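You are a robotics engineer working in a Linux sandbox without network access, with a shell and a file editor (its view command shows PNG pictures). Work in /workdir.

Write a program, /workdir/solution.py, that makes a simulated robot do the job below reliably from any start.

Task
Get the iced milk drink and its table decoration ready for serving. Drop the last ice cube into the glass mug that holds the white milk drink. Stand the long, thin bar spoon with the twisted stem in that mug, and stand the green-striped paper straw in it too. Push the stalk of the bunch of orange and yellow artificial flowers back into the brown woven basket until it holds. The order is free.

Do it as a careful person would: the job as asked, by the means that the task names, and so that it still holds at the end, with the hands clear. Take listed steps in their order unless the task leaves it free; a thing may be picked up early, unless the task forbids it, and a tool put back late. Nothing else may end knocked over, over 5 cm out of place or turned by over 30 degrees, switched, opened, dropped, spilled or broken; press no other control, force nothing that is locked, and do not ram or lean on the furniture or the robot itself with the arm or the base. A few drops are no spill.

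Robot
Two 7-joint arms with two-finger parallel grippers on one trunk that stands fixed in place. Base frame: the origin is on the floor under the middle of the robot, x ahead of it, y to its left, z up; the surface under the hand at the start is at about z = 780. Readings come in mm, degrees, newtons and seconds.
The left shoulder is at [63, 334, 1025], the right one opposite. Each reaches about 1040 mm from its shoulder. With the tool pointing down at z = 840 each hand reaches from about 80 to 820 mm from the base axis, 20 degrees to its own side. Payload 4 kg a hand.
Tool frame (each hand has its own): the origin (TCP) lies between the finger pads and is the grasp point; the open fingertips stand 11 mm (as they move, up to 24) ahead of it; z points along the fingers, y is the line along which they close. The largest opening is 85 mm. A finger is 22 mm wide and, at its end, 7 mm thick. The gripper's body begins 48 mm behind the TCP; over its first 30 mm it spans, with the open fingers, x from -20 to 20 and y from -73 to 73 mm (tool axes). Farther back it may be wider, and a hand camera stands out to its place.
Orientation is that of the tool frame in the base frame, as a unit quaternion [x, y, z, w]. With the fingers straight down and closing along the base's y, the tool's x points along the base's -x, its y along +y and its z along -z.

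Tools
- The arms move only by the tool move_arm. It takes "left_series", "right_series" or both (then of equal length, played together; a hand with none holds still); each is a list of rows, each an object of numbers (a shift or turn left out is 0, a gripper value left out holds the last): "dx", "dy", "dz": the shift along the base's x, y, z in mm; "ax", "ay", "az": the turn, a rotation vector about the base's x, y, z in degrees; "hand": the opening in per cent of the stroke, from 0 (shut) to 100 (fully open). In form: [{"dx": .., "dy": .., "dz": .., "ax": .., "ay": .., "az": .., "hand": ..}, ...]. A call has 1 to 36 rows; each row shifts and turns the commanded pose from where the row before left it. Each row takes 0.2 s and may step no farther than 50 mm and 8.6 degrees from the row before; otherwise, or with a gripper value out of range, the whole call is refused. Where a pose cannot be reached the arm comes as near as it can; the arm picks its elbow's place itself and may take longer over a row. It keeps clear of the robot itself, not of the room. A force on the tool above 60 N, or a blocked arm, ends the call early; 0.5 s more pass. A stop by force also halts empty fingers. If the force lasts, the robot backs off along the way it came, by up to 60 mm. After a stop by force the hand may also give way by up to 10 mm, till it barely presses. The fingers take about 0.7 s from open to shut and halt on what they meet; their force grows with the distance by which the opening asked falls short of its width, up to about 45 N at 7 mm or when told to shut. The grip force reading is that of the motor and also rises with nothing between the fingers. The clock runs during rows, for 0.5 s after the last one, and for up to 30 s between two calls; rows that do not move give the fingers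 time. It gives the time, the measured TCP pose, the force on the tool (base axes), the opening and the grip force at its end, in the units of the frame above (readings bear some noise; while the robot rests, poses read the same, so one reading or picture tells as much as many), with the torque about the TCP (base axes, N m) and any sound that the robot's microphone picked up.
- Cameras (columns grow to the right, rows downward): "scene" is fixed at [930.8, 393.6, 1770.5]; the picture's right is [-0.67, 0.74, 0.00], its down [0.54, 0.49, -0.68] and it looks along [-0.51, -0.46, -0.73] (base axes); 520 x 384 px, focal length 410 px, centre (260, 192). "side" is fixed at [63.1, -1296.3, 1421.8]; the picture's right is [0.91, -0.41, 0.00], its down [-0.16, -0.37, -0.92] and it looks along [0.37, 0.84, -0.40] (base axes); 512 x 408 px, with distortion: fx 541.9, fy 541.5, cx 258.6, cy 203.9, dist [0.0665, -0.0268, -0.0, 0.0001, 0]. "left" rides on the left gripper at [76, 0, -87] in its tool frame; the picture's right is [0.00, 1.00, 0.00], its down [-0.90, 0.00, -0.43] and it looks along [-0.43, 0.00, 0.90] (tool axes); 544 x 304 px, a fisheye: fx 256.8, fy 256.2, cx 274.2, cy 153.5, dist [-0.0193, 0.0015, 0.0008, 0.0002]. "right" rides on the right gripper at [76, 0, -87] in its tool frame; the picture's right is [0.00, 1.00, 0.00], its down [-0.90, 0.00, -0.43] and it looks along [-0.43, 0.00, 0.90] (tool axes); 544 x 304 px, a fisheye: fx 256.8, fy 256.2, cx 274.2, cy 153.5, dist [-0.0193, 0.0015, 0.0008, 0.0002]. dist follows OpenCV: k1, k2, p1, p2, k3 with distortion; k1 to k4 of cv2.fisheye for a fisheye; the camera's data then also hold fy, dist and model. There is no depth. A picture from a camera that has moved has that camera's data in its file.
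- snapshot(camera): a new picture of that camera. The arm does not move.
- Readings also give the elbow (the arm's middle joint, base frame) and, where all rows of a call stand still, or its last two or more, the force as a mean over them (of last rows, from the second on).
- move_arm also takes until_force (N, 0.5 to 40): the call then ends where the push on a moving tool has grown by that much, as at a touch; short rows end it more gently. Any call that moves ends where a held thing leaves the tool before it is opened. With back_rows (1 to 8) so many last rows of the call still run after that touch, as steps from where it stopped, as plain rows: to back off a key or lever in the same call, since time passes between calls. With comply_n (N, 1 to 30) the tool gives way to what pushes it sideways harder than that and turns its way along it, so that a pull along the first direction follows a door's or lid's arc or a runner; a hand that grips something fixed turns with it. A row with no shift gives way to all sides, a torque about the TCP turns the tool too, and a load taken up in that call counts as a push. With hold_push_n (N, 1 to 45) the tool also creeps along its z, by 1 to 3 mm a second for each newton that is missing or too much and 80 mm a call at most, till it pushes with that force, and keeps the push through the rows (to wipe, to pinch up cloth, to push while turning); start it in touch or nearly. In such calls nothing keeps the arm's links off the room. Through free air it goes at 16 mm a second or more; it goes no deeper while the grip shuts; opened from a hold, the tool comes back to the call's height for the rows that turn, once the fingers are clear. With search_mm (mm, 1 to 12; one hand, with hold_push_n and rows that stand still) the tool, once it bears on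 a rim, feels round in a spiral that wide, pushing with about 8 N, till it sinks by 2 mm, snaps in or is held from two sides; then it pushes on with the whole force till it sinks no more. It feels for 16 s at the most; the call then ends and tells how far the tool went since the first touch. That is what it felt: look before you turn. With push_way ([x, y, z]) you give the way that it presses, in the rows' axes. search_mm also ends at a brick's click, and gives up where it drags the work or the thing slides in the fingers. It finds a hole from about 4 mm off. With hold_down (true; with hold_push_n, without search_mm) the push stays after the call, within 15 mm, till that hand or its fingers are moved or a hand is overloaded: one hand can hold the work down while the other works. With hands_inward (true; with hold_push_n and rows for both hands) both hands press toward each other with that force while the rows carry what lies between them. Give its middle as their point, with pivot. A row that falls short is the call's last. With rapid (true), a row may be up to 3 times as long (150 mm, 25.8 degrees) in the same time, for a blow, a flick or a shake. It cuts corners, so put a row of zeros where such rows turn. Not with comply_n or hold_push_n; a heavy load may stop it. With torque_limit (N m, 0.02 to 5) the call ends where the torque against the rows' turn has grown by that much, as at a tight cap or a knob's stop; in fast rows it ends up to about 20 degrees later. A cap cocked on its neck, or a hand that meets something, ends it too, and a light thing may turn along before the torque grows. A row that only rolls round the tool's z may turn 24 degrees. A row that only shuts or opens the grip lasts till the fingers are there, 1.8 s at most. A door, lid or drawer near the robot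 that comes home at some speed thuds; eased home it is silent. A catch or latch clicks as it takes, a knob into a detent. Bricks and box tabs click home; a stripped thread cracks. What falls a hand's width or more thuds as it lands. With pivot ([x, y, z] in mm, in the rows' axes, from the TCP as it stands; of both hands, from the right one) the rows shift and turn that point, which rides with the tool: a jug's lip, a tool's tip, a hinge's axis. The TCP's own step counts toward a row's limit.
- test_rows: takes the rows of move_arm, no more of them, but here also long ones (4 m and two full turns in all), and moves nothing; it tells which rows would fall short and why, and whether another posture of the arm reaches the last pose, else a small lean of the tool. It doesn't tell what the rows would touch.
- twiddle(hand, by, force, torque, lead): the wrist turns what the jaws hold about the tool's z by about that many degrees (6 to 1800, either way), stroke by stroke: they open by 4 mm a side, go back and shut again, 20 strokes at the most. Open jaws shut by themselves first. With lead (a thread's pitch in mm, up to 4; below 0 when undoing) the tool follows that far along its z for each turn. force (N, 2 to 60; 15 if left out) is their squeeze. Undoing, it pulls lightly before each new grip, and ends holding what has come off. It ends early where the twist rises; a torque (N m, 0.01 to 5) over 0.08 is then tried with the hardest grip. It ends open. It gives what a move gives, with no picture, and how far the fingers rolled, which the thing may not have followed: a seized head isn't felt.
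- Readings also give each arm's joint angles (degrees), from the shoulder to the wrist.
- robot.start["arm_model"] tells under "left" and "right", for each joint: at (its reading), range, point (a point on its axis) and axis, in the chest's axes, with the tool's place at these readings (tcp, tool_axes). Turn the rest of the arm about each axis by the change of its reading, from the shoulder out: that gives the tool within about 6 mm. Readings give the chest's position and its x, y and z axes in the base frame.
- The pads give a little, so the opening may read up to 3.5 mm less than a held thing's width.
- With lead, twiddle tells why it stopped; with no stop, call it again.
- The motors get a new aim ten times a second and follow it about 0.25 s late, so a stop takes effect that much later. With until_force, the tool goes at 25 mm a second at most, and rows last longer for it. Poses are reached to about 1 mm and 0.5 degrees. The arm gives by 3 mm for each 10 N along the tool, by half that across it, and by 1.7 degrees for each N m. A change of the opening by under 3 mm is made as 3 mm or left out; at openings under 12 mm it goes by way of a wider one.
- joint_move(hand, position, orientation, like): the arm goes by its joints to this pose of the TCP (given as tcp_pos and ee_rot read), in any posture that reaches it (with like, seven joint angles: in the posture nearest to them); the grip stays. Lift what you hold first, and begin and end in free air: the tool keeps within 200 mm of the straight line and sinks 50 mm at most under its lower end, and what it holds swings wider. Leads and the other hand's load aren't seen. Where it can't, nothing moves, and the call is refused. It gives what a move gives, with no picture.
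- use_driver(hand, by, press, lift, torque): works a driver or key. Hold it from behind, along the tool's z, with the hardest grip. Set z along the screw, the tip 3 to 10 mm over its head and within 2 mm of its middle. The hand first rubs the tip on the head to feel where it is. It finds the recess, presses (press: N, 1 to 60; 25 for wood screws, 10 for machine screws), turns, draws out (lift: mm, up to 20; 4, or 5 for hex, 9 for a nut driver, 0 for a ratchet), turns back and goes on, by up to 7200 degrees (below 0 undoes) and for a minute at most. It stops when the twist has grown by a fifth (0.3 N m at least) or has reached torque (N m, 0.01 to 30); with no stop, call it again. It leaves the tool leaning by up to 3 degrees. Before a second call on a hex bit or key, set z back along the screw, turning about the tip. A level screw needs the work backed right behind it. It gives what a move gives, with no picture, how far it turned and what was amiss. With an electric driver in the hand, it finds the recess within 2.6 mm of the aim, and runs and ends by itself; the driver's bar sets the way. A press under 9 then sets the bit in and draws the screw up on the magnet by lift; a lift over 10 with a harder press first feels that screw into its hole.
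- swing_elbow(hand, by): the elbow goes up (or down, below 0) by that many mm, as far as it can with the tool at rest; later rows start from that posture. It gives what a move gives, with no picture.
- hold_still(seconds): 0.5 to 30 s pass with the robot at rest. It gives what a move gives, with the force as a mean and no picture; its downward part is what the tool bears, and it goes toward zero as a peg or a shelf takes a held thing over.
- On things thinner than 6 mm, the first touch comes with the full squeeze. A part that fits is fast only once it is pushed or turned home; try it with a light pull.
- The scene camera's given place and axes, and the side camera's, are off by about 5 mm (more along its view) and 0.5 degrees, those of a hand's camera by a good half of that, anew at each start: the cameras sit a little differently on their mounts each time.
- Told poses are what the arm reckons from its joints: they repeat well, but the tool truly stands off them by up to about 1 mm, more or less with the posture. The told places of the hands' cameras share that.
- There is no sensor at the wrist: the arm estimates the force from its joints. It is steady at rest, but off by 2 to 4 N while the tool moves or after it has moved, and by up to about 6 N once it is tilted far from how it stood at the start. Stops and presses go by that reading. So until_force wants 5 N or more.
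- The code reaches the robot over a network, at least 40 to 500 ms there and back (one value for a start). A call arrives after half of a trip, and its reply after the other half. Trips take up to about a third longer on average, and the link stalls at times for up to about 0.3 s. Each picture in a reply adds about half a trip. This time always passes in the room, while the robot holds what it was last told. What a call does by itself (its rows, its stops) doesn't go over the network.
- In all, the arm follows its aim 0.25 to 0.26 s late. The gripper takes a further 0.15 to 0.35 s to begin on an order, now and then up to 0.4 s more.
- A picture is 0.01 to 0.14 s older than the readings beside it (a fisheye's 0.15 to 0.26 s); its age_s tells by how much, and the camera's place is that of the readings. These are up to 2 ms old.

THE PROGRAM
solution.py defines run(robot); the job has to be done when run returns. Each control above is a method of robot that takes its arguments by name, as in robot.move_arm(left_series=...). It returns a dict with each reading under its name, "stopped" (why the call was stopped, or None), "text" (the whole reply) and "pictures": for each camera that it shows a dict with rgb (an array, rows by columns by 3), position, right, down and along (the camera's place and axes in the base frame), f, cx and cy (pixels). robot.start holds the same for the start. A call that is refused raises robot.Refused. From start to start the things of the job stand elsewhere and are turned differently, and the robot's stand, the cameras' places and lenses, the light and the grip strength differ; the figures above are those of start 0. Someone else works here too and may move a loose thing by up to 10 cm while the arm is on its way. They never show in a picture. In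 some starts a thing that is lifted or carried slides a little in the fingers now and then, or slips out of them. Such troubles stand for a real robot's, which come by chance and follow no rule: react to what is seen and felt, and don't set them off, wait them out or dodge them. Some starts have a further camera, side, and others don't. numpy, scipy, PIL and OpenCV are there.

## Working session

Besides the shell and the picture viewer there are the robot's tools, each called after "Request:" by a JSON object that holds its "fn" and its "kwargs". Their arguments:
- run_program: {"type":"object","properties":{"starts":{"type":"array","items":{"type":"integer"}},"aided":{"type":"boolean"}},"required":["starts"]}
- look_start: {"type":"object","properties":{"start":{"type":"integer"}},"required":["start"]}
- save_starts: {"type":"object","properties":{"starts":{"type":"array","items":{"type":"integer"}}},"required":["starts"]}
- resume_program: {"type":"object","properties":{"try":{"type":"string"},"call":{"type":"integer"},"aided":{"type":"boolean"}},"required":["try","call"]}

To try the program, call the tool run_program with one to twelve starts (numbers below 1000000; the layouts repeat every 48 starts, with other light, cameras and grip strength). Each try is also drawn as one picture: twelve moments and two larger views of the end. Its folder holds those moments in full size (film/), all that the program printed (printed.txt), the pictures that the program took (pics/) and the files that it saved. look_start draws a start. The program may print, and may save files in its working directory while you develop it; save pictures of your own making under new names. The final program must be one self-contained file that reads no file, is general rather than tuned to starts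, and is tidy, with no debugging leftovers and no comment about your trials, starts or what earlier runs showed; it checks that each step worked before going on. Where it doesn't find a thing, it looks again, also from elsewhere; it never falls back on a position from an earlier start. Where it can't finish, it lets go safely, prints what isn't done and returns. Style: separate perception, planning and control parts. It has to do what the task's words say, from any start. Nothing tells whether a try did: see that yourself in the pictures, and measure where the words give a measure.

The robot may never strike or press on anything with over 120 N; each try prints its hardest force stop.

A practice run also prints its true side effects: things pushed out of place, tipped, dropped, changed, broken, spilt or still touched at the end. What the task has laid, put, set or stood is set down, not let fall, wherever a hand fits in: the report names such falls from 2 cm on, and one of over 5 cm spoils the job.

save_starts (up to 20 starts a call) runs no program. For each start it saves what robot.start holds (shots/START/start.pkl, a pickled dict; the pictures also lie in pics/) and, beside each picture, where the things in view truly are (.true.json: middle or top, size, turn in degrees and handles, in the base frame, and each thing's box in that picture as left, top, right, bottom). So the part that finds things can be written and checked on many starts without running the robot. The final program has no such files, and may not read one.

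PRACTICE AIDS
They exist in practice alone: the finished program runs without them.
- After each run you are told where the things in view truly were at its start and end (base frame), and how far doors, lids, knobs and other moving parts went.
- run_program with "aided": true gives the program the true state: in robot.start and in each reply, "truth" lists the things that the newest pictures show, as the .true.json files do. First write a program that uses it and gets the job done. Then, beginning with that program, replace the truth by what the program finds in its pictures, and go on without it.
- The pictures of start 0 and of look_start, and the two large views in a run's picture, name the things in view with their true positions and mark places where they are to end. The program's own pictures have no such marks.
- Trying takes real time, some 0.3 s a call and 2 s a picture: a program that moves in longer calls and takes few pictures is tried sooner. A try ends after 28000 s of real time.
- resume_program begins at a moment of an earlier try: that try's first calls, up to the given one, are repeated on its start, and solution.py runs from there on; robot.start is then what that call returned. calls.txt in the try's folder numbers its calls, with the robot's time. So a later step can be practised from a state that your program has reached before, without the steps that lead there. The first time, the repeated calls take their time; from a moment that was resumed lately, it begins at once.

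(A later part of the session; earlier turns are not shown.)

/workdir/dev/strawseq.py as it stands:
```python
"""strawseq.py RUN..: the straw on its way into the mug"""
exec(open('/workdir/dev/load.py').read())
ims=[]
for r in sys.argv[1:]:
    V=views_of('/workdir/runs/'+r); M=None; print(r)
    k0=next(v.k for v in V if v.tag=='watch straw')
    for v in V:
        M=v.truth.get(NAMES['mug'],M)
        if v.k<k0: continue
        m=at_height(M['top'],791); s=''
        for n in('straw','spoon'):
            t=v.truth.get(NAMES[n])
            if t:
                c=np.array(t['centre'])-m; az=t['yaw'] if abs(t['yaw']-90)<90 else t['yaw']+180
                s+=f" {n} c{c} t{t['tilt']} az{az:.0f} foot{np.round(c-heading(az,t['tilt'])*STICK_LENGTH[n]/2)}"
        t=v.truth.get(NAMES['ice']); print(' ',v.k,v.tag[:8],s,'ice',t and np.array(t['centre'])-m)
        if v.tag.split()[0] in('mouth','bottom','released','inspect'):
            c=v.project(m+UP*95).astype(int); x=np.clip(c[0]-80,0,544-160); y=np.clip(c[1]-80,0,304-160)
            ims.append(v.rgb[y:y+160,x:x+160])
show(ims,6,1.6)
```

```bash
cd /workdir; python3 dev/feet.py '064*'; for s in 131 135 128 130; do echo == $s; awk '/at straw/{on=1;print ""; print} /shut straw|TROUBLE/{on=0} on&&/mean squeeze/{printf "%s ", $0}' runs/064_start$s/trace.txt | sed 's/ *mean squeeze//g'; echo; done
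```

```text
064_start128 spoon z -1>-2 | foot [-17  21] z  1 az   0 lean 20 | foot [-22  21] z  1 az  -6 lean 25 | ice [18  9 44]
064_start130 spoon z 0>-2 | foot [-19  18] z  2 az   2 lean 20 | foot [-23  17] z  0 az   2 lean 24 | ice [15 11 44]
064_start131 spoon z -1>-2 | foot [-19 -21] z  3 az   1 lean 20 | foot [-23 -20] z  1 az  12 lean 26 | ice [16  4 44]
064_start135 spoon z 0>-3 | foot [-31  -3] z 11 az -16 lean 30 | foot [-29   9] z  8 az -25 lean 30 | ice [16  9 44]
064_start144 spoon z -1>-2 | foot [-19 -20] z  3 az  -1 lean 21 | foot [-25 -15] z  0 az   8 lean 26 | ice [16 10 44]
064_start145 spoon z 0>-2 | foot [-18 -18] z  3 az  -1 lean 20 | foot [-27 -15] z  1 az   8 lean 27 | ice [21 -3 44]
064_start146 spoon z 1>-2 | foot [-25  18] z  3 az  10 lean 22 | foot [-32   1] z 33 az   6 lean 38 | ice [16 18 43]
064_start147 spoon z 3>-2 | foot [-20 -20] z  3 az   0 lean 20 | foot [-23 -20] z  1 az   8 lean 26 | ice [21  5 44]
== 131

    view 48 right at straw
 7.3 [0.1] 6.4 [0.1] 6.8 [0.2] 5.5 [0.3] 5.9 [0.1] 5.9 [0.0] 5.9 [0.1] 5.5 [0.0] 5.5 [1.0] 5.5 [0.4, 0.5, 0.8, 0.4] 5.9 [0.0] 5.9 [0.1] 5.9 [0.0] 5.5 [0.5] 5.9 [0.0] 5.9 [0.0] 5.9 [0.2] 5.5 [0.3] 5.9 [0.1] 5.9 [0.1] 5.9 [0.0] 5.5 [0.2] 5.9 [0.1] 5.9 [0.0] 5.9 [0.1] 5.5 [0.0] 5.5 [0.8] 5.5 [1.2, 0.2, 0.8, 0.5] 5.9 [0.0] 5.9 [0.0] 5.9 [0.2] 5.5 [0.2] 5.5 [0.9] 5.5 [0.8, 0.7, 1.0, 0.8] 5.9 [0.1] 5.9 [0.0] 5.9 [0.0] 5.5 [0.4] 5.9 [0.0] 
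    view 51 right at straw
 5.9 [0.1] 5.9 [0.1] 5.5 [0.3] 5.9 [0.0] 5.9 [0.1] 5.9 [0.0] 5.5 [0.2] 5.9 [0.0] 5.9 [0.1] 5.9 [0.0] 5.5 [0.2] 5.9 [0.1] 5.9 [0.0] 5.9 [0.1] 5.5 [0.0] 5.9 [0.0] 5.9 [0.1] 5.9 [0.1] 5.5 [0.2] 5.9 [0.1] 5.9 [0.0] 5.9 [0.1] 5.5 [0.0] 5.5 [1.0] 5.5 [0.8, 0.3, 0.3, 0.8] 5.9 [0.1] 5.9 [0.1] 5.9 [0.0] 5.5 [0.0] 5.9 [0.2] 5.9 [0.1] 5.9 [0.1] 5.5 [0.0] 5.5 [1.8] 5.5 [1.2, 0.6, 0.8, 1.7] 5.9 [0.1] 5.9 [0.0] 5.9 [0.0] 
    view 54 right at straw
 5.5 [0.3] 5.9 [0.1] 5.9 [0.1] 5.9 [0.1] 5.5 [0.0] 5.5 [0.8] 5.5 [0.5, 1.0, 0.6, 0.6] 5.9 [0.0] 5.9 [0.1] 5.9 [0.1] 5.5 [0.1] 5.5 [0.6] 5.9 [0.1] 5.9 [0.1] 5.9 [0.0] 5.5 [0.0] 5.5 [0.9] 5.5 [1.2, 0.6, 0.7, 0.3] 5.9 [0.2] 5.9 [0.1] 5.9 [0.1] 5.5 [0.0] 5.5 [1.0] 5.5 [0.6, 0.7, 0.9, 0.4] 5.9 [0.0] 5.9 [0.1] 5.9 [0.0] 5.5 [0.0] 5.9 [0.1] 5.9 [0.1] 5.9 [0.0] 5.5 [0.1] 5.5 [0.6] 5.9 [0.0] 5.9 [0.0] 5.9 [0.0] 5.5 [0.2] 5.9 [0.1] 5.9 [0.1] 
    view 57 right at straw
 5.9 [0.0] 5.9 [0.0] 5.5 [0.1] 5.9 [0.1] 5.9 [0.0] 5.9 [0.0] 5.5 [0.4] 5.9 [0.1] 5.9 [0.1] 5.9 [0.0] 5.5 [0.3] 5.9 [0.0] 5.9 [0.0] 5.9 [0.0] 5.5 [0.6] 5.9 [0.0] 5.9 [0.1] 5.9 [0.2] 5.5 [0.6] 5.9 [0.1] 5.9 [0.0] 5.9 [0.1] 5.5 [0.5] 5.9 [0.1] 5.9 [0.0] 5.9 [0.0] 5.5 [0.7] 5.5 [0.3, 0.4, 0.1, 0.1] 5.9 [0.1] 5.9 [0.2] 5.9 [0.1] 5.5 [0.5] 5.9 [0.0] 5.9 [0.1] 5.9 [0.0] 5.5 [0.4] 5.9 [0.1] 
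    view 60 right at straw
 5.9 [0.1] 5.9 [0.0] 5.9 [0.1] 5.9 [0.2] 5.9 [0.0] 5.9 [0.0] 5.9 [0.1] 5.5 [0.6] 5.9 [0.0] 5.9 [0.1] 5.9 [0.0] 5.5 [0.1] 5.9 [0.1] 5.9 [0.1] 5.9 [0.0] 5.5 [0.0] 5.9 [0.1] 5.9 [0.0] 5.9 [0.0] 5.5 [0.0] 5.9 [0.1] 5.9 [0.0] 5.9 [0.1] 5.5 [0.1] 5.5 [1.1] 5.5 [1.1, 1.3, 1.1, 1.4] 
== 135

    view 50 right at straw
 6.4 [0.1] 6.8 [0.1] 7.2 [0.1] 6.0 [0.3] 5.6 [0.8] 5.6 [0.0, 0.1, 0.4, 0.4] 5.6 [0.6] 5.6 [0.6] 5.6 [0.5] 5.6 [0.6] 5.6 [1.5] 5.6 [0.8, 0.9, 0.9, 0.6] 5.6 [1.1] 5.6 [0.7, 1.3, 1.3, 1.2] 5.6 [0.9] 5.6 [1.0, 0.8, 0.6, 0.9] 5.6 [0.7] 5.6 [0.8, 0.8, 0.7, 0.7] 5.6 [1.4] 5.6 [1.0, 0.9, 0.8, 0.5] 5.6 [1.6] 5.6 [0.4, 0.4, 1.2, 0.1] 5.6 [1.3] 5.6 [1.3, 0.8, 0.4, 0.9] 5.6 [0.4] 5.6 [0.0] 5.6 [0.5] 5.6 [0.2] 5.6 [1.0] 5.6 [0.6, 0.6, 1.2, 0.7] 5.6 [1.1] 5.6 [0.9, 0.4, 1.1, 0.7] 5.6 [0.7] 5.6 [0.9, 0.7, 0.1, 1.3] 5.6 [0.4] 5.6 [1.2] 5.6 [0.3, 0.9, 1.0, 1.1] 5.6 [0.8] 5.6 [0.9, 0.4, 0.5, 1.0] 5.6 [0.5] 5.6 [0.9] 5.6 [0.3, 1.2, 0.5, 0.6] 5.6 [1.3] 5.6 [0.6, 1.8, 0.3, 1.1] 5.6 [0.8] 5.6 [0.8, 0.9, 0.9, 0.3] 5.6 [0.7] 5.6 [0.2, 1.0, 0.5, 1.0] 5.6 [1.0] 5.6 [1.0, 0.6, 0.7, 1.0] 5.6 [0.8] 5.6 [1.1, 1.2, 1.2, 1.2] 5.6 [1.0] 5.6 [1.2, 0.7, 0.9, 0.6] 5.6 [0.7] 5.6 [1.0, 0.5, 0.6, 1.7] 5.6 [0.9] 5.6 [1.1, 0.1, 0.7, 0.6] 
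    view 53 right at straw
 5.6 [0.3] 5.6 [1.6] 5.6 [1.0, 1.0, 0.6, 0.5] 5.6 [0.7] 5.6 [1.5, 0.9, 1.3, 1.5] 
== 128

    view 48 right at straw
 6.1 [0.2] 6.1 [0.4] 5.7 [0.0] 5.7 [1.0] 5.7 [1.5, 0.5, 1.1, 1.4] 5.7 [0.3] 5.7 [1.1] 5.7 [0.1, 0.7, 0.7, 0.8] 5.7 [0.7] 5.7 [0.8, 0.5, 1.2, 0.7] 5.7 [0.1] 6.1 [0.2] 6.1 [0.1] 5.7 [1.4] 5.7 [1.5, 2.2, 1.6, 1.0] 5.7 [1.7, 1.2, 1.3, 2.0, 1.2, 1.0, 1.6, 1.7] 
== 130

    view 48 right at straw
 6.0 [0.3] 6.3 [0.0] 6.3 [0.4] 6.9 [0.4] 5.7 [1.7] 5.7 [2.2, 1.8, 1.9, 1.9] 
```

```bash
cd /workdir; python3 dev/strawseq.py 064_start146 064_start135; awk '/watch straw/{on=1} on' runs/064_start146/trace.txt | sed -E 's/ q \[[^]]*\]//' | cut -c1-200 | head -30
```

```text
064_start146
  57 watch st  straw c[-17.  32. 261.] t70 az91 foot[-16.  -2. 168.] spoon c[  5.  40. 126.] t61 az81 foot[ -6. -29.  -1.] ice [-22.  11.  43.]
  58 mouth st  straw c[-23.  19. 155.] t68 az91 foot[-22. -18.  64.] spoon c[  5.  40. 126.] t61 az81 foot[ -6. -29.  -1.] ice [-21.  13.  43.]
  59 bottom s  straw c[-22.  16.  94.] t69 az91 foot[-21. -19.   2.] spoon c[  5.  40. 126.] t61 az81 foot[ -6. -29.  -1.] ice [-16.  18.  43.]
  60 released  straw c[ -3.  28. 110.] t56 az87 foot[ -6. -27.  28.] spoon c[  5.  40. 126.] t61 az81 foot[ -6. -29.  -1.] ice [-15.  19.  43.]
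  61 left str  straw c[ -3.  28. 110.] t55 az87 foot[ -6. -28.  29.] spoon c[  5.  40. 126.] t61 az81 foot[ -6. -29.  -1.] ice [-16.  18.  43.]
  62 inspect  straw c[ -3.  29. 110.] t55 az87 foot[ -6. -27.  29.] spoon c[  5.  40. 126.] t61 az81 foot[ -6. -29.  -1.] ice [-15.  19.  43.]
  63 inspect  straw c[ -3.  29. 110.] t55 az87 foot[ -6. -27.  29.] spoon c[  5.  40. 126.] t61 az81 foot[ -6. -29.  -1.] ice [-15.  19.  43.]
064_start135
  56 watch st  straw c[ 17.  32. 261.] t72 az87 foot[ 15.   2. 167.] spoon c[  3.  40. 126.] t61 az86 foot[ -2. -30.  -1.] ice [-10.  15.  44.]
  57 mouth st  straw c[ 19.  24. 154.] t67 az84 foot[ 15. -14.  63.] spoon c[  3.  40. 126.] t61 az86 foot[ -2. -30.  -1.] ice [-10.  15.  44.]
  58 bottom s  straw c[16. 19. 96.] t59 az80 foot[  7. -31.  12.] spoon c[  3.  41. 125.] t60 az86 foot[ -2. -31.  -1.] ice [-10.  15.  45.]
  59 released  straw c[10. 17. 93.] t59 az71 foot[ -7. -31.   9.] spoon c[ -8.  40. 126.] t61 az96 foot[ -1. -30.  -1.] ice [-11.  15.  44.]
  60 left str  straw c[10. 17. 93.] t59 az71 foot[ -7. -31.   9.] spoon c[ -8.  40. 126.] t61 az96 foot[ -1. -30.  -1.] ice [-11.  15.  44.]
  61 inspect  straw c[10. 17. 93.] t59 az71 foot[ -7. -31.   9.] spoon c[ -8.  40. 126.] t61 az96 foot[ -1. -30.  -1.] ice [-11.  15.  44.]
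  62 inspect  straw c[10. 17. 93.] t59 az71 foot[ -7. -31.   9.] spoon c[ -8.  40. 126.] t61 az96 foot[ -1. -30.  -1.] ice [-11.  15.  44.]
    view 57 left watch straw
    FOUND mug [526.  11. 912.] err [-1.6 -1.4] scores 0.53 0.52 0.26 0.23 0.23 0.18
    FOUND straw [ 512.   42. 1049.] err [ 0.8 -1.9 -2.7] scores 0.40 0.40
[557.2] rows right 1 p [511.2, 50.6, 1120.3] F [1.1, -1.7, -1.3] w 5.7 2.2 stops so far: 2
[562.3] rows right 22 {'until_force': 8} p [505.6, 37.3, 1014.9] F [2.1, -2.4, -0.8] w 5.7 1.9 stops so far: 2
    view 58 left mouth straw
    FOUND mug [527.  10. 912.] err [-0.9 -1.5] scores 0.47 0.47 0.34 0.32 0.29 0.25
[567.3] rows right 13 {'until_force': 5} p [506.1, 34.4, 953.9] F [0.6, -1.9, -0.3] w 5.7 2.8 stops so far: 2
    view 59 left bottom straw
[570.2] rows right 1 p [506.0, 34.6, 954.1] F [0.7, -1.9, -0.5] w 40.0 0.0 stops so far: 2
    view 60 left released straw
[573.5] rows right 6 p [507.6, -34.6, 982.1] F [0.6, -0.7, -0.5] w 40.0 0.1 stops so far: 2
[576.2] rows right 10 p [507.1, -34.7, 1119.2] F [2.2, -1.8, -2.7] w 40.0 0.0 stops so far: 2
    view 61 left left straw
    ranked right 4 [(1, 13), (1, 14), (1, 14), (1, 14)]
[580.5] hop right p [456.3, -251.1, 1100.5] F [1.1, -1.1, -1.9] w 40.0 0.1 stops so far: 2
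[583.3] hop right p [330.0, -500.5, 1150.0] F [0.4, -0.8, 1.1] w 40.0 0.1 stops so far: 2
[584.2] rows left 1 p [386.3, 45.8, 1115.1] F [0.1, -0.9, 0.4] w 85.3 0.0 stops so far: 2
    ranked left 96 [(36, 12), (36, 15), (51, 19), (51, 19)]
[586.8] hop left p [423.6, 19.1, 1106.6] F [-0.8, 0.5, -1.4] w 85.3 0.0 stops so far: 2
    view 62 left inspect
    ranked left 84 [(3, 20), (49, 27), (49, 28), (7, 28)]
[591.2] hop left p [568.9, 82.9, 1263.9] F [-1.0, 0.8, -1.6] w 85.3 0.1 stops so far: 2
[593.2] hop left p [489.7, -61.9, 1117.2] F [-0.5, 0.0, 0.2] w 85.3 0.1 stops so far: 2
    view 63 left inspect
    FOUND mug [528.  10. 912.] err [-0.5 -2. ] scores 0.65 0.64 0.25 0.24 0.18 0.16
    FOUND spoon [528.  52. 926.] err [-4.6 -0.1  8.5] scores 0.21 0.20 0.15 0.12
    FOUND straw [529.  26. 877.] err [  4.3 -15.4 -23.6] BIG scores 0.46 0.44 0.40 0.01
    ranked left 4 [(1, 16), (1, 16), (1, 16), (1, 16)]
[600.1] hop left p [501.5, 287.5, 1166.4] F [-0.4, -1.4, -1.2] w 85.3 0.0 stops so far: 2
```

View /workdir/tmp/m.png

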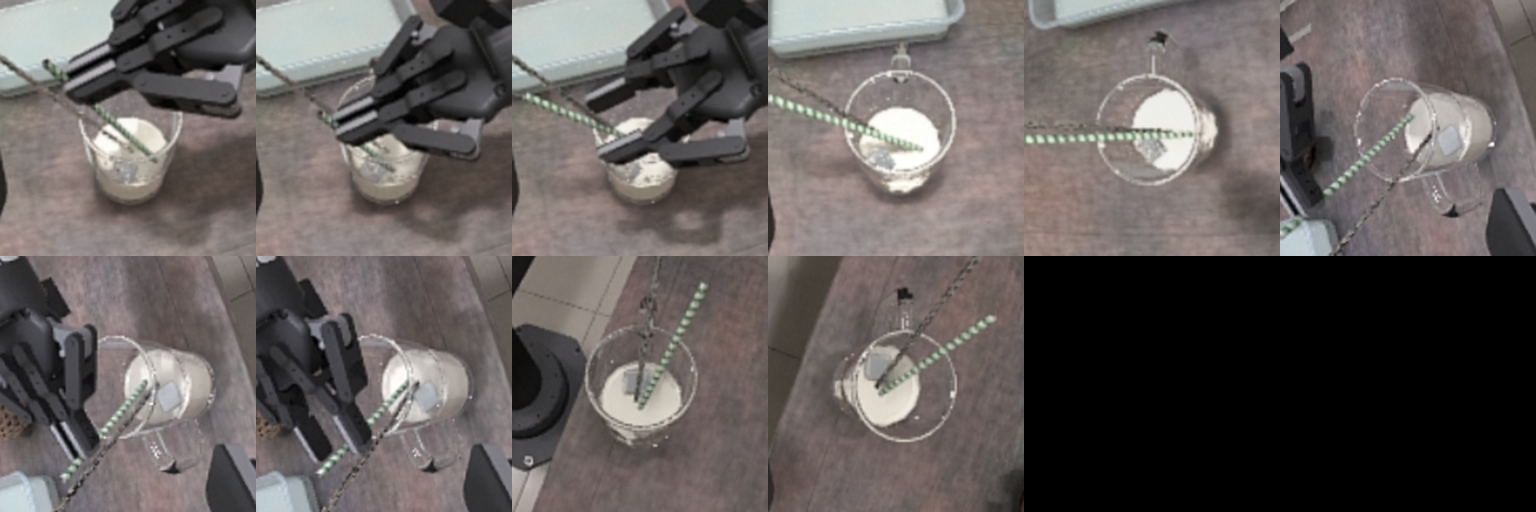

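```bash
cd /workdir; cat src/b_t.py
```

```text
@dataclass
class Cue:
    """A trait by which a thing is known: on a map of the view, points on the thing outdo points beside it.
    Both are stacks of point lists in the thing's own axes; the least of `on` is set against `rival` of `off`."""
    map: str
    on: list
    off: list = None
    scale: float = 0.1
    margin: float = 0.0
    rival: object = np.max

    def evidence(self, view, poses):
        """For each pose, the mean evidence (-1 to 1 a point) and the share of the points that is in view."""
        stack = np.array(self.on + (self.off or []), float)
        points = stack.reshape(-1, 3) @ poses.R.transpose(0, 2, 1) + poses.p[:, None]
        seen, values = (a.reshape(-1, *stack.shape[:2]) for a in view.sample(points, getattr(view, self.map)))
        beside = self.rival(values[:, len(self.on):], 1) if self.off else 0
        lead = values[:, :len(self.on)].min(1) - beside - self.margin
        seen = seen.min(1) * view.sharpness(points.mean(1))[:, None]
        return (seen * lead / (np.abs(lead) + self.scale)).mean(1), seen.mean(1)


def judge(views, cues, poses, doubt=0.12, strictness=7.0):
    """How well each of many poses fits the views, up to 1. The weakest cues count most, and what is hardly seen
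    scores low."""
    evidence, seen = np.sum([[cue.evidence(view, poses) for cue in cues] for view in views], 0).transpose(1, 0, 2)
    merits = (evidence + 0.25 * doubt) / (seen + doubt)
    return -np.log(np.exp(-strictness * merits).mean(0)) / strictness * (seen / (seen + doubt)).mean(0)


def varied(pose, changes):
    """Many poses: this one shifted and turned about its origin by each row of changes."""
    turns = Rotation.from_rotvec(changes[:, 3:], degrees=True).as_matrix()
    return Pose(pose.p + changes[:, :3], turns @ pose.R)


def sliding(shift, angle=0):
    """The changes by which a thing varies that stays on its level."""
    return np.diag([shift, shift, 0, 0, 0, angle])[[0, 1, 5] if angle else [0, 1]]


def hinge(pose, height, axis, degrees):
    """The change that turns a pose about an axis through a point on its z axis."""
    return np.concatenate([np.cross(pose.z * height, axis) * math.radians(degrees), np.multiply(axis, degrees)])


def refine(views, cues, pose, spread, rounds=9, count=160):
    """The best score near a pose, and the pose that has it. Each row of spread is a change by which it may vary."""
    random = np.random.default_rng(0)
    mean, cover = np.zeros(len(spread)), np.eye(len(spread))
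    for _ in range(rounds):
        draws = random.multivariate_normal(mean, cover, count)
        draws[0] = mean
        best = draws[np.argsort(-judge(views, cues, varied(pose, draws @ spread)))[:count // 8]]
        mean, cover = best.mean(0), 0.25 * cover + 0.75 * np.cov(best.T)
    found = varied(pose, mean[None] @ spread)
    return judge(views, cues, found)[0], found[0]


def best_fit(views, cues, guesses, spread, least, expected=None):
    """The best of the refined guesses, if it scores at least so much. Being where it is expected counts for it."""
    fits = [refine(views, cues, guess, spread) for guess in guesses + ([expected] if expected else [])]
    best_fit.fits = sorted(fits, key=lambda fit: -fit[0])  # DEV
    if expected:
        fits = [(score + 0.1 * (norm(pose.p - expected.p) < 12), pose) for score, pose in fits]
    score, pose = max(fits, key=lambda fit: fit[0], default=(-1, None))
    return pose if score >= least else None


def region(around, reach):
    """The corners of the part of the table that is searched."""
    return WORKTOP if around is None else np.clip([around[:2] - reach, around[:2] + reach], *WORKTOP)


def likely_spots(views, cues, z, around, count=6):
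    """Places on a level at which rough cues fit best."""
    points = Sheet(*region(around, 140), 5.0).at(z)
    batches = np.array_split(points.reshape(-1, 3), 1 + points.size // 9000)
    scores = np.concatenate([judge(views, cues, Pose(p, np.eye(3)[None])) for p in batches]).reshape(points.shape[:2])
    peaks = (scores == ndimage.maximum_filter(scores, 9)) & (scores > 0)
    return points[peaks][np.argsort(-scores[peaks])[:count]]


def scan(views, cues, spot, reach, yaws=(0,), pitch=3.0):
    """The pose that fits best of a lattice around a spot."""
    steps = np.arange(-reach, reach + 1, pitch)
    poses = varied(Pose(spot), np.array([(x, y, 0, 0, 0, yaw) for x in steps for y in steps for yaw in yaws]))
    return poses[judge(views, cues, poses).argmax()]


def ring(radius, z=0.0, count=32):
    angles = np.linspace(0, 2 * np.pi, count, endpoint=False)
    return np.column_stack([radius * np.cos(angles), radius * np.sin(angles), np.full(count, z)])


def square(side, z=0.0):
    edge = np.column_stack([np.full(5, side / 2), np.linspace(-8, 8, 5), np.full(5, z)])
    return np.vstack([edge @ turn(UP, angle) for angle in range(0, 360, 90)])


def along(low, high, aside=0.0, count=24):
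    return np.column_stack([np.zeros(count), np.full(count, aside), np.linspace(low, high, count)])


def oval(middle, length, width, grown):
    x, y, z = ring(1, 0, 20).T
    return np.column_stack([z, y * (width / 2 + grown), middle + x * (length / 2 + grown)])


# Mug, basket and ice cube ---------------------------------------------------------------

def with_handle(views, mug):
    """The mug turned to its handle, if several views show that: a faint bar of glass with a dark spot at its bend."""
    bar, bend = np.linspace([54, 0, -19], [84, 0, -26], 8), np.linspace([79, 0, -23], [86, 0, -30], 4)
    cues = [Cue(name, [part], [part + [0, aside, 0] for aside in (-15, 15)], scale)
            for name, part, scale in (("thin", bar, 0.04), ("dark", bend, 0.15))]
    found = scan(views, cues, mug.p, 0, range(0, 360, 3))
    return found if len(views) > 1 and judge(views, cues, found[None])[0] > 0.19 else None


def find_mug(views, around, expected):
    """The middle of the mug's rim, x toward the handle. It is a bright disc of milk below a thin bright ring."""
    milk, floor = MILK_LEVEL - MUG_RIM, MUG_FLOOR - MUG_RIM
    rough = [Cue("light", [ring(MILK_RADIUS - 6, milk, 12)], [ring(MILK_RADIUS + 6, milk, 12)], 0.25)]
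    cues = [Cue("light", [ring(MILK_RADIUS - gap, milk)], [ring(MILK_RADIUS + gap, z) for z in (milk, floor)], 0.15,
                rival=np.min) for gap in (2, 5)]
    cues += [Cue("light", [ring(MUG_RADIUS)], [ring(MUG_RADIUS - 4), ring(MUG_RADIUS + 4)], 0.06, rival=np.mean)]
    guesses = [scan(views, cues, spot, 12) for spot in likely_spots(views, rough, MUG_RIM, around)]
    mug = best_fit(views, cues, guesses, sliding(1.5), 0.42, expected)
    return mug and Pose(mug.p, (with_handle(views, mug) or expected or mug).R)


def hole_cues():
    return [Cue("dark", [ring(HOLE_RADIUS - gap, 0, 16)], [ring(HOLE_RADIUS + gap, 0, 16)], 0.15) for gap in (1.5, 4)]


def find_basket(views, around, expected):
    """The mouth of the basket's hole. The basket is a reddish brown rim above green foam with a black hole in it."""
    rim = BASKET_RIM - FOAM_LEVEL
    rough = [Cue("green", [ring(16, 0, 12)], None, 0.08, 0.05),
             Cue("warm", [ring(BASKET_RADIUS, rim, 12)], [ring(16, 0, 12)], 0.15, 0.1),
             Cue("blue", [ring(16, 0, 12), ring(BASKET_RADIUS, rim, 12)], None, 0.1, -0.3)]
    cues = rough + hole_cues() + [Cue("dark", [ring(BASKET_RADIUS, rim)], [ring(BASKET_RADIUS + 22, rim)], 0.2)]
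    guesses = [scan(views, cues, spot, 27) for spot in likely_spots(views, rough, FOAM_LEVEL, around)]
    return best_fit(views, cues, guesses, sliding(1.5), 0.31, expected)


def hole_in_slit(view, expected):
    """The basket's hole, as the hand that holds the bunch sees it between its shut fingers."""
    view.clear = np.ones_like(view.light)
    return best_fit([view], hole_cues(), [scan([view], hole_cues(), expected.p, 10, pitch=1.0)], sliding(0.5), 0.61)


def find_bowl(views, cube):
    """The glass bowl is a thin dark ring around the cube."""
    beside = [ring(BOWL_RADIUS + gap, 0, 48) for gap in (-4, 4)]
    cues = [Cue("dark", [ring(BOWL_RADIUS, 0, 48)], beside, 0.06, rival=np.mean)]
    return best_fit(views, cues, [scan(views, cues, at_height(cube.p, BOWL_RIM), 54)], sliding(1.5), 0.22)


def find_ice(views, around, expected):
    """The middle of the cube, a pale, bluish box. In the bowl its x axis is the one that points most to the wall."""
    ends = (ICE_HEIGHT / 2 - 1, 1 - ICE_HEIGHT / 2)
    rough = [Cue(name, [ring(7, 0, 8)], [ring(26, 0, 8)], scale) for name, scale in (("light", 0.15), ("blue", 0.08))]
    cues = [Cue(name, [square(ICE_SIDE - 2 * gap, z) for z in ends], [square(ICE_SIDE + 2 * gap, z) for z in ends],
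                scale, rival=np.min)
            for name, gap, scale in (("light", 1.8, 0.15), ("light", 4, 0.15), ("blue", 4, 0.04))]
    cues += [Cue("blue", [ring(6, 5, 12)], None, 0.02, 0.07)]
    level = expected.p[2] if expected else BOWL_FLOOR + ICE_HEIGHT / 2
    guesses = [scan(views, cues, spot, 9, range(0, 90, 15)) for spot in likely_spots(views, rough, level, around, 8)]
    cube = best_fit(views, cues, guesses, sliding(1.5, 7), 0.4, expected)
    if not cube:
        return None
    fits = best_fit.fits  # DEV
    if expected and norm(cube.p - expected.p) < 12:
        outward = expected.R[:, 0]
    else:
        bowl = find_bowl(views, cube)
        level, outward = (BOWL_FLOOR if bowl else TABLE) + ICE_HEIGHT / 2, cube.p - (bowl or cube).p
    best_fit.fits = fits  # DEV
    turns = [cube.R @ turn(UP, angle) for angle in range(0, 360, 90)]
    return Pose(at_height(cube.p, level), max(turns, key=lambda R: R[:, 0] @ outward))


def floating_ice(views, mug):
    """Whether the cube is in the mug: a bluish square on the milk, or a dark one where that is overexposed."""
    for view, (name, scale, margin) in itertools.product(views, (("frost", 0.02, 0.015), ("dark", 0.05, 0.04))):
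        cues = [Cue(name, [square(ICE_SIDE - 2 * gap)], [square(ICE_SIDE + 2 * gap)], scale, margin) for gap in (2, 4)]
        guess = scan([view], cues, at_height(mug.p, MILK_LEVEL), 21, range(0, 90, 15))
        if best_fit([view], cues, [guess], sliding(1.5, 7), 0.3):
            return True
    return False


# Straw and spoon: the origin is the foot (the spoon's bowl), z runs along the stick ------

def lines_on_table(views, name, length, around, count=30):
    """Middles and directions of the best thin ridges of a map that lie on the table and are so long."""
    sheet = Sheet(*region(around, 300), 1.5)
    points, total, weight = sheet.at(STICK_LEVEL), 0, 0.1
    for view in views:
        seen, values = view.sample(points, getattr(view, name))
        seen = cv2.erode(seen, np.ones((7, 7))) * view.sharpness(points)
        total, weight = total + seen * (values - blur(values * seen, 25) / (blur(seen, 25) + 1e-6)), weight + seen
    image, side = (total / weight).astype(np.float32), int(norm(points.shape[:2]))
    lines = []
    for angle in np.arange(0, 180, 1.5):
        axes = turn(UP, angle)[:2, :2]
        corner = np.array(image.shape) / 2 - axes @ [side / 2, side / 2]
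        turned = cv2.warpAffine(image, np.column_stack([axes[::-1, ::-1], corner[::-1]]), (side, side),
                                flags=cv2.INTER_LINEAR | cv2.WARP_INVERSE_MAP)
        turned = cv2.blur(turned, (1, 21))
        ridge = turned - np.maximum(np.roll(turned, 4, 1), np.roll(turned, -4, 1))
        ridge = cv2.blur(ridge / (np.abs(ridge) + 0.06), (1, int(length / sheet.pitch)))
        for _ in range(3):
            _, value, _, (j, i) = cv2.minMaxLoc(ridge)
            middle = sheet.low + sheet.pitch * (corner + axes @ [i, j])
            lines.append((value, at_height(middle, STICK_LEVEL), heading(angle)))
            ridge[max(0, i - 100):i + 100, max(0, j - 8):j + 8] = 0
    kept = []
    for _, middle, way in sorted(lines, key=lambda line: -line[0]):
        if all(norm(np.cross(middle - m, w)) > 12 or norm(middle - m) > length or abs(way @ w) < 0.97 for m, w in kept):
            kept.append((middle, way))
    return kept[:count]


def lying_cues(name):
    """The straw is a bright green line that ends; the spoon is a glinting grey line between a bowl and a disc."""
    length = STICK_LENGTH[name]
    if name == "straw":
        ends = [np.vstack([along(gap, gap * 3, 0, 4), along(length - gap, length - gap * 3, 0, 4)]) for gap in (2, -2)]
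        lines = {aside: along(4, length - 4, aside, 36) for aside in (-6, -1, 0, 1, 6)}
        return [Cue("green", [lines[0]], [lines[-6], lines[6]], 0.04, 0.04),
                Cue("gleam", [lines[-1], lines[1]], [lines[-6], lines[6]], 0.3),
                Cue("gleam", ends[:1], ends[1:], 0.5)]
    cues = [Cue("glint", [along(start, start + 75)], [along(start, start + 75, aside)], 0.09)
            for start in (43, 118, 193) for aside in (-7, 7)]
    cues += [Cue("glint", [along(length - 42, length - 12)], [along(length + 7, length + 37)], 0.09)]
    stem = [along(50 + ahead, 250 + ahead, aside, 36) for ahead in (0, 4, 8) for aside in (-1.5, 1.5)]
    cues += [Cue("green", [along(50, 250, 9, 36)], stem, 0.02, -0.095)]
    return cues + [Cue("green", [oval(*shape, -gap)], [oval(*shape, gap)], 0.02)
                   for shape in ((20, 38, 24), (length - 8, 17, 16)) for gap in (2.5, 4.5)]


def find_stick(name, views, around, expected):
    """A stick that lies on the table."""
    cues, steps = lying_cues(name), np.arange(-90, 91, 3.0)[:, None] - STICK_LENGTH[name] / 2
    guesses = []
    for middle, way in lines_on_table(views, *(("green", 180) if name == "straw" else ("glint", 220)), around):
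        for ahead in (way, -way):
            if not expected or ahead @ expected.z > -0.9:
                feet, R = middle + ahead * steps, frame(ahead, UP)
                scores = judge(views, cues, Pose(feet, R[None]))
                guesses.append((scores.max(), Pose(feet[scores.argmax()], R)))
    guesses = [pose for _, pose in sorted(guesses, key=lambda guess: -guess[0])[:5]]
    return best_fit(views, cues, guesses, sliding(2, 0.7), 0.22 if name == "straw" else 0.3, expected)


def shaft_cues(name, low, high):
    """A stick in the air is a thin line before any background, and the straw a green one."""
    ends = np.linspace(low, high, 4)
    maps = [("thin", 0.04, 0.01)] + [("green", 0.03, 0.0)] * (name == "straw")
    return [Cue(map_name, [along(a, b)], [along(a, b) + aside for aside in ring(9, 0, 4)], scale, margin, np.mean)
            for a, b in zip(ends, ends[1:]) for map_name, scale, margin in maps]


def held_stick(name, view, expected, hold):
    """A stick that the other hand holds so far from its foot: it may have turned between the pads."""
    across, cues = expected.R[:, 1], shaft_cues(name, 10, hold - 30)
    pivot, deep = expected.to_room([0, 0, hold]), np.cross(across, expected.z)
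    tries = [(angle, expected.turned(turn(across, angle), pivot).shifted(deep * shift))
             for angle in np.arange(-70, 70.1, 0.5) for shift in range(-8, 9, 2)]
    poses = Pose(np.array([pose.p for _, pose in tries]), np.array([pose.R for _, pose in tries]))
    best = poses[(judge([view], cues, poses) - 0.004 * np.minimum(np.abs([a for a, _ in tries]), 25)).argmax()]
    ways = np.array([hinge(best, hold, across, 0.5), [*np.cross(across, best.z), 0, 0, 0]])
    return best_fit([view], cues, [best], ways, 0.18, expected)


def standing_stick(name, views, mug, expected):
    """A stick that stands in the mug and leans on its rim: a thin line that is green, or else dark on the milk."""
    feet = np.vstack([ring(radius, MUG_FLOOR - MUG_RIM, radius) for radius in (29, 20, 10)])
    feet, rests = np.moveaxis(list(itertools.product(feet, ring(MUG_RADIUS - 6, 0, 120))), 1, 0)
    z = unit(rests - feet)
    y = unit(np.cross(UP, z))
    poses = Pose(mug.p + feet, np.stack([np.cross(y, z), y, z], -1))[z[:, 2] < 0.98]
    cues = shaft_cues(name, 110, STICK_LENGTH[name] - 12)
    if name == "straw":
        cues += [Cue("green_nearby", [along(low, low + 55)], None, 0.02, 0.085) for low in (70, 125)]
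    else:
        cues += [Cue("dark", [along(68, 100)], [along(68, 100, aside)], 0.1, 0.15) for aside in (-6, 6)]
        cues += [Cue("green", [along(70, 190, 9)], [along(70 + up, 190 + up) for up in (0, 4, 8)], 0.02, -0.07)]
    scores = np.concatenate([judge(views, cues, poses[part]) for part in np.array_split(np.arange(len(poses.p)), 8)])
    spread = np.diag([1.5, 1.5, 0, 0.7, 0.7, 0])[[0, 1, 3, 4]]
    return best_fit(views, cues, [poses[i] for i in np.argsort(-scores)[:3]], spread, 0.13, expected)
```

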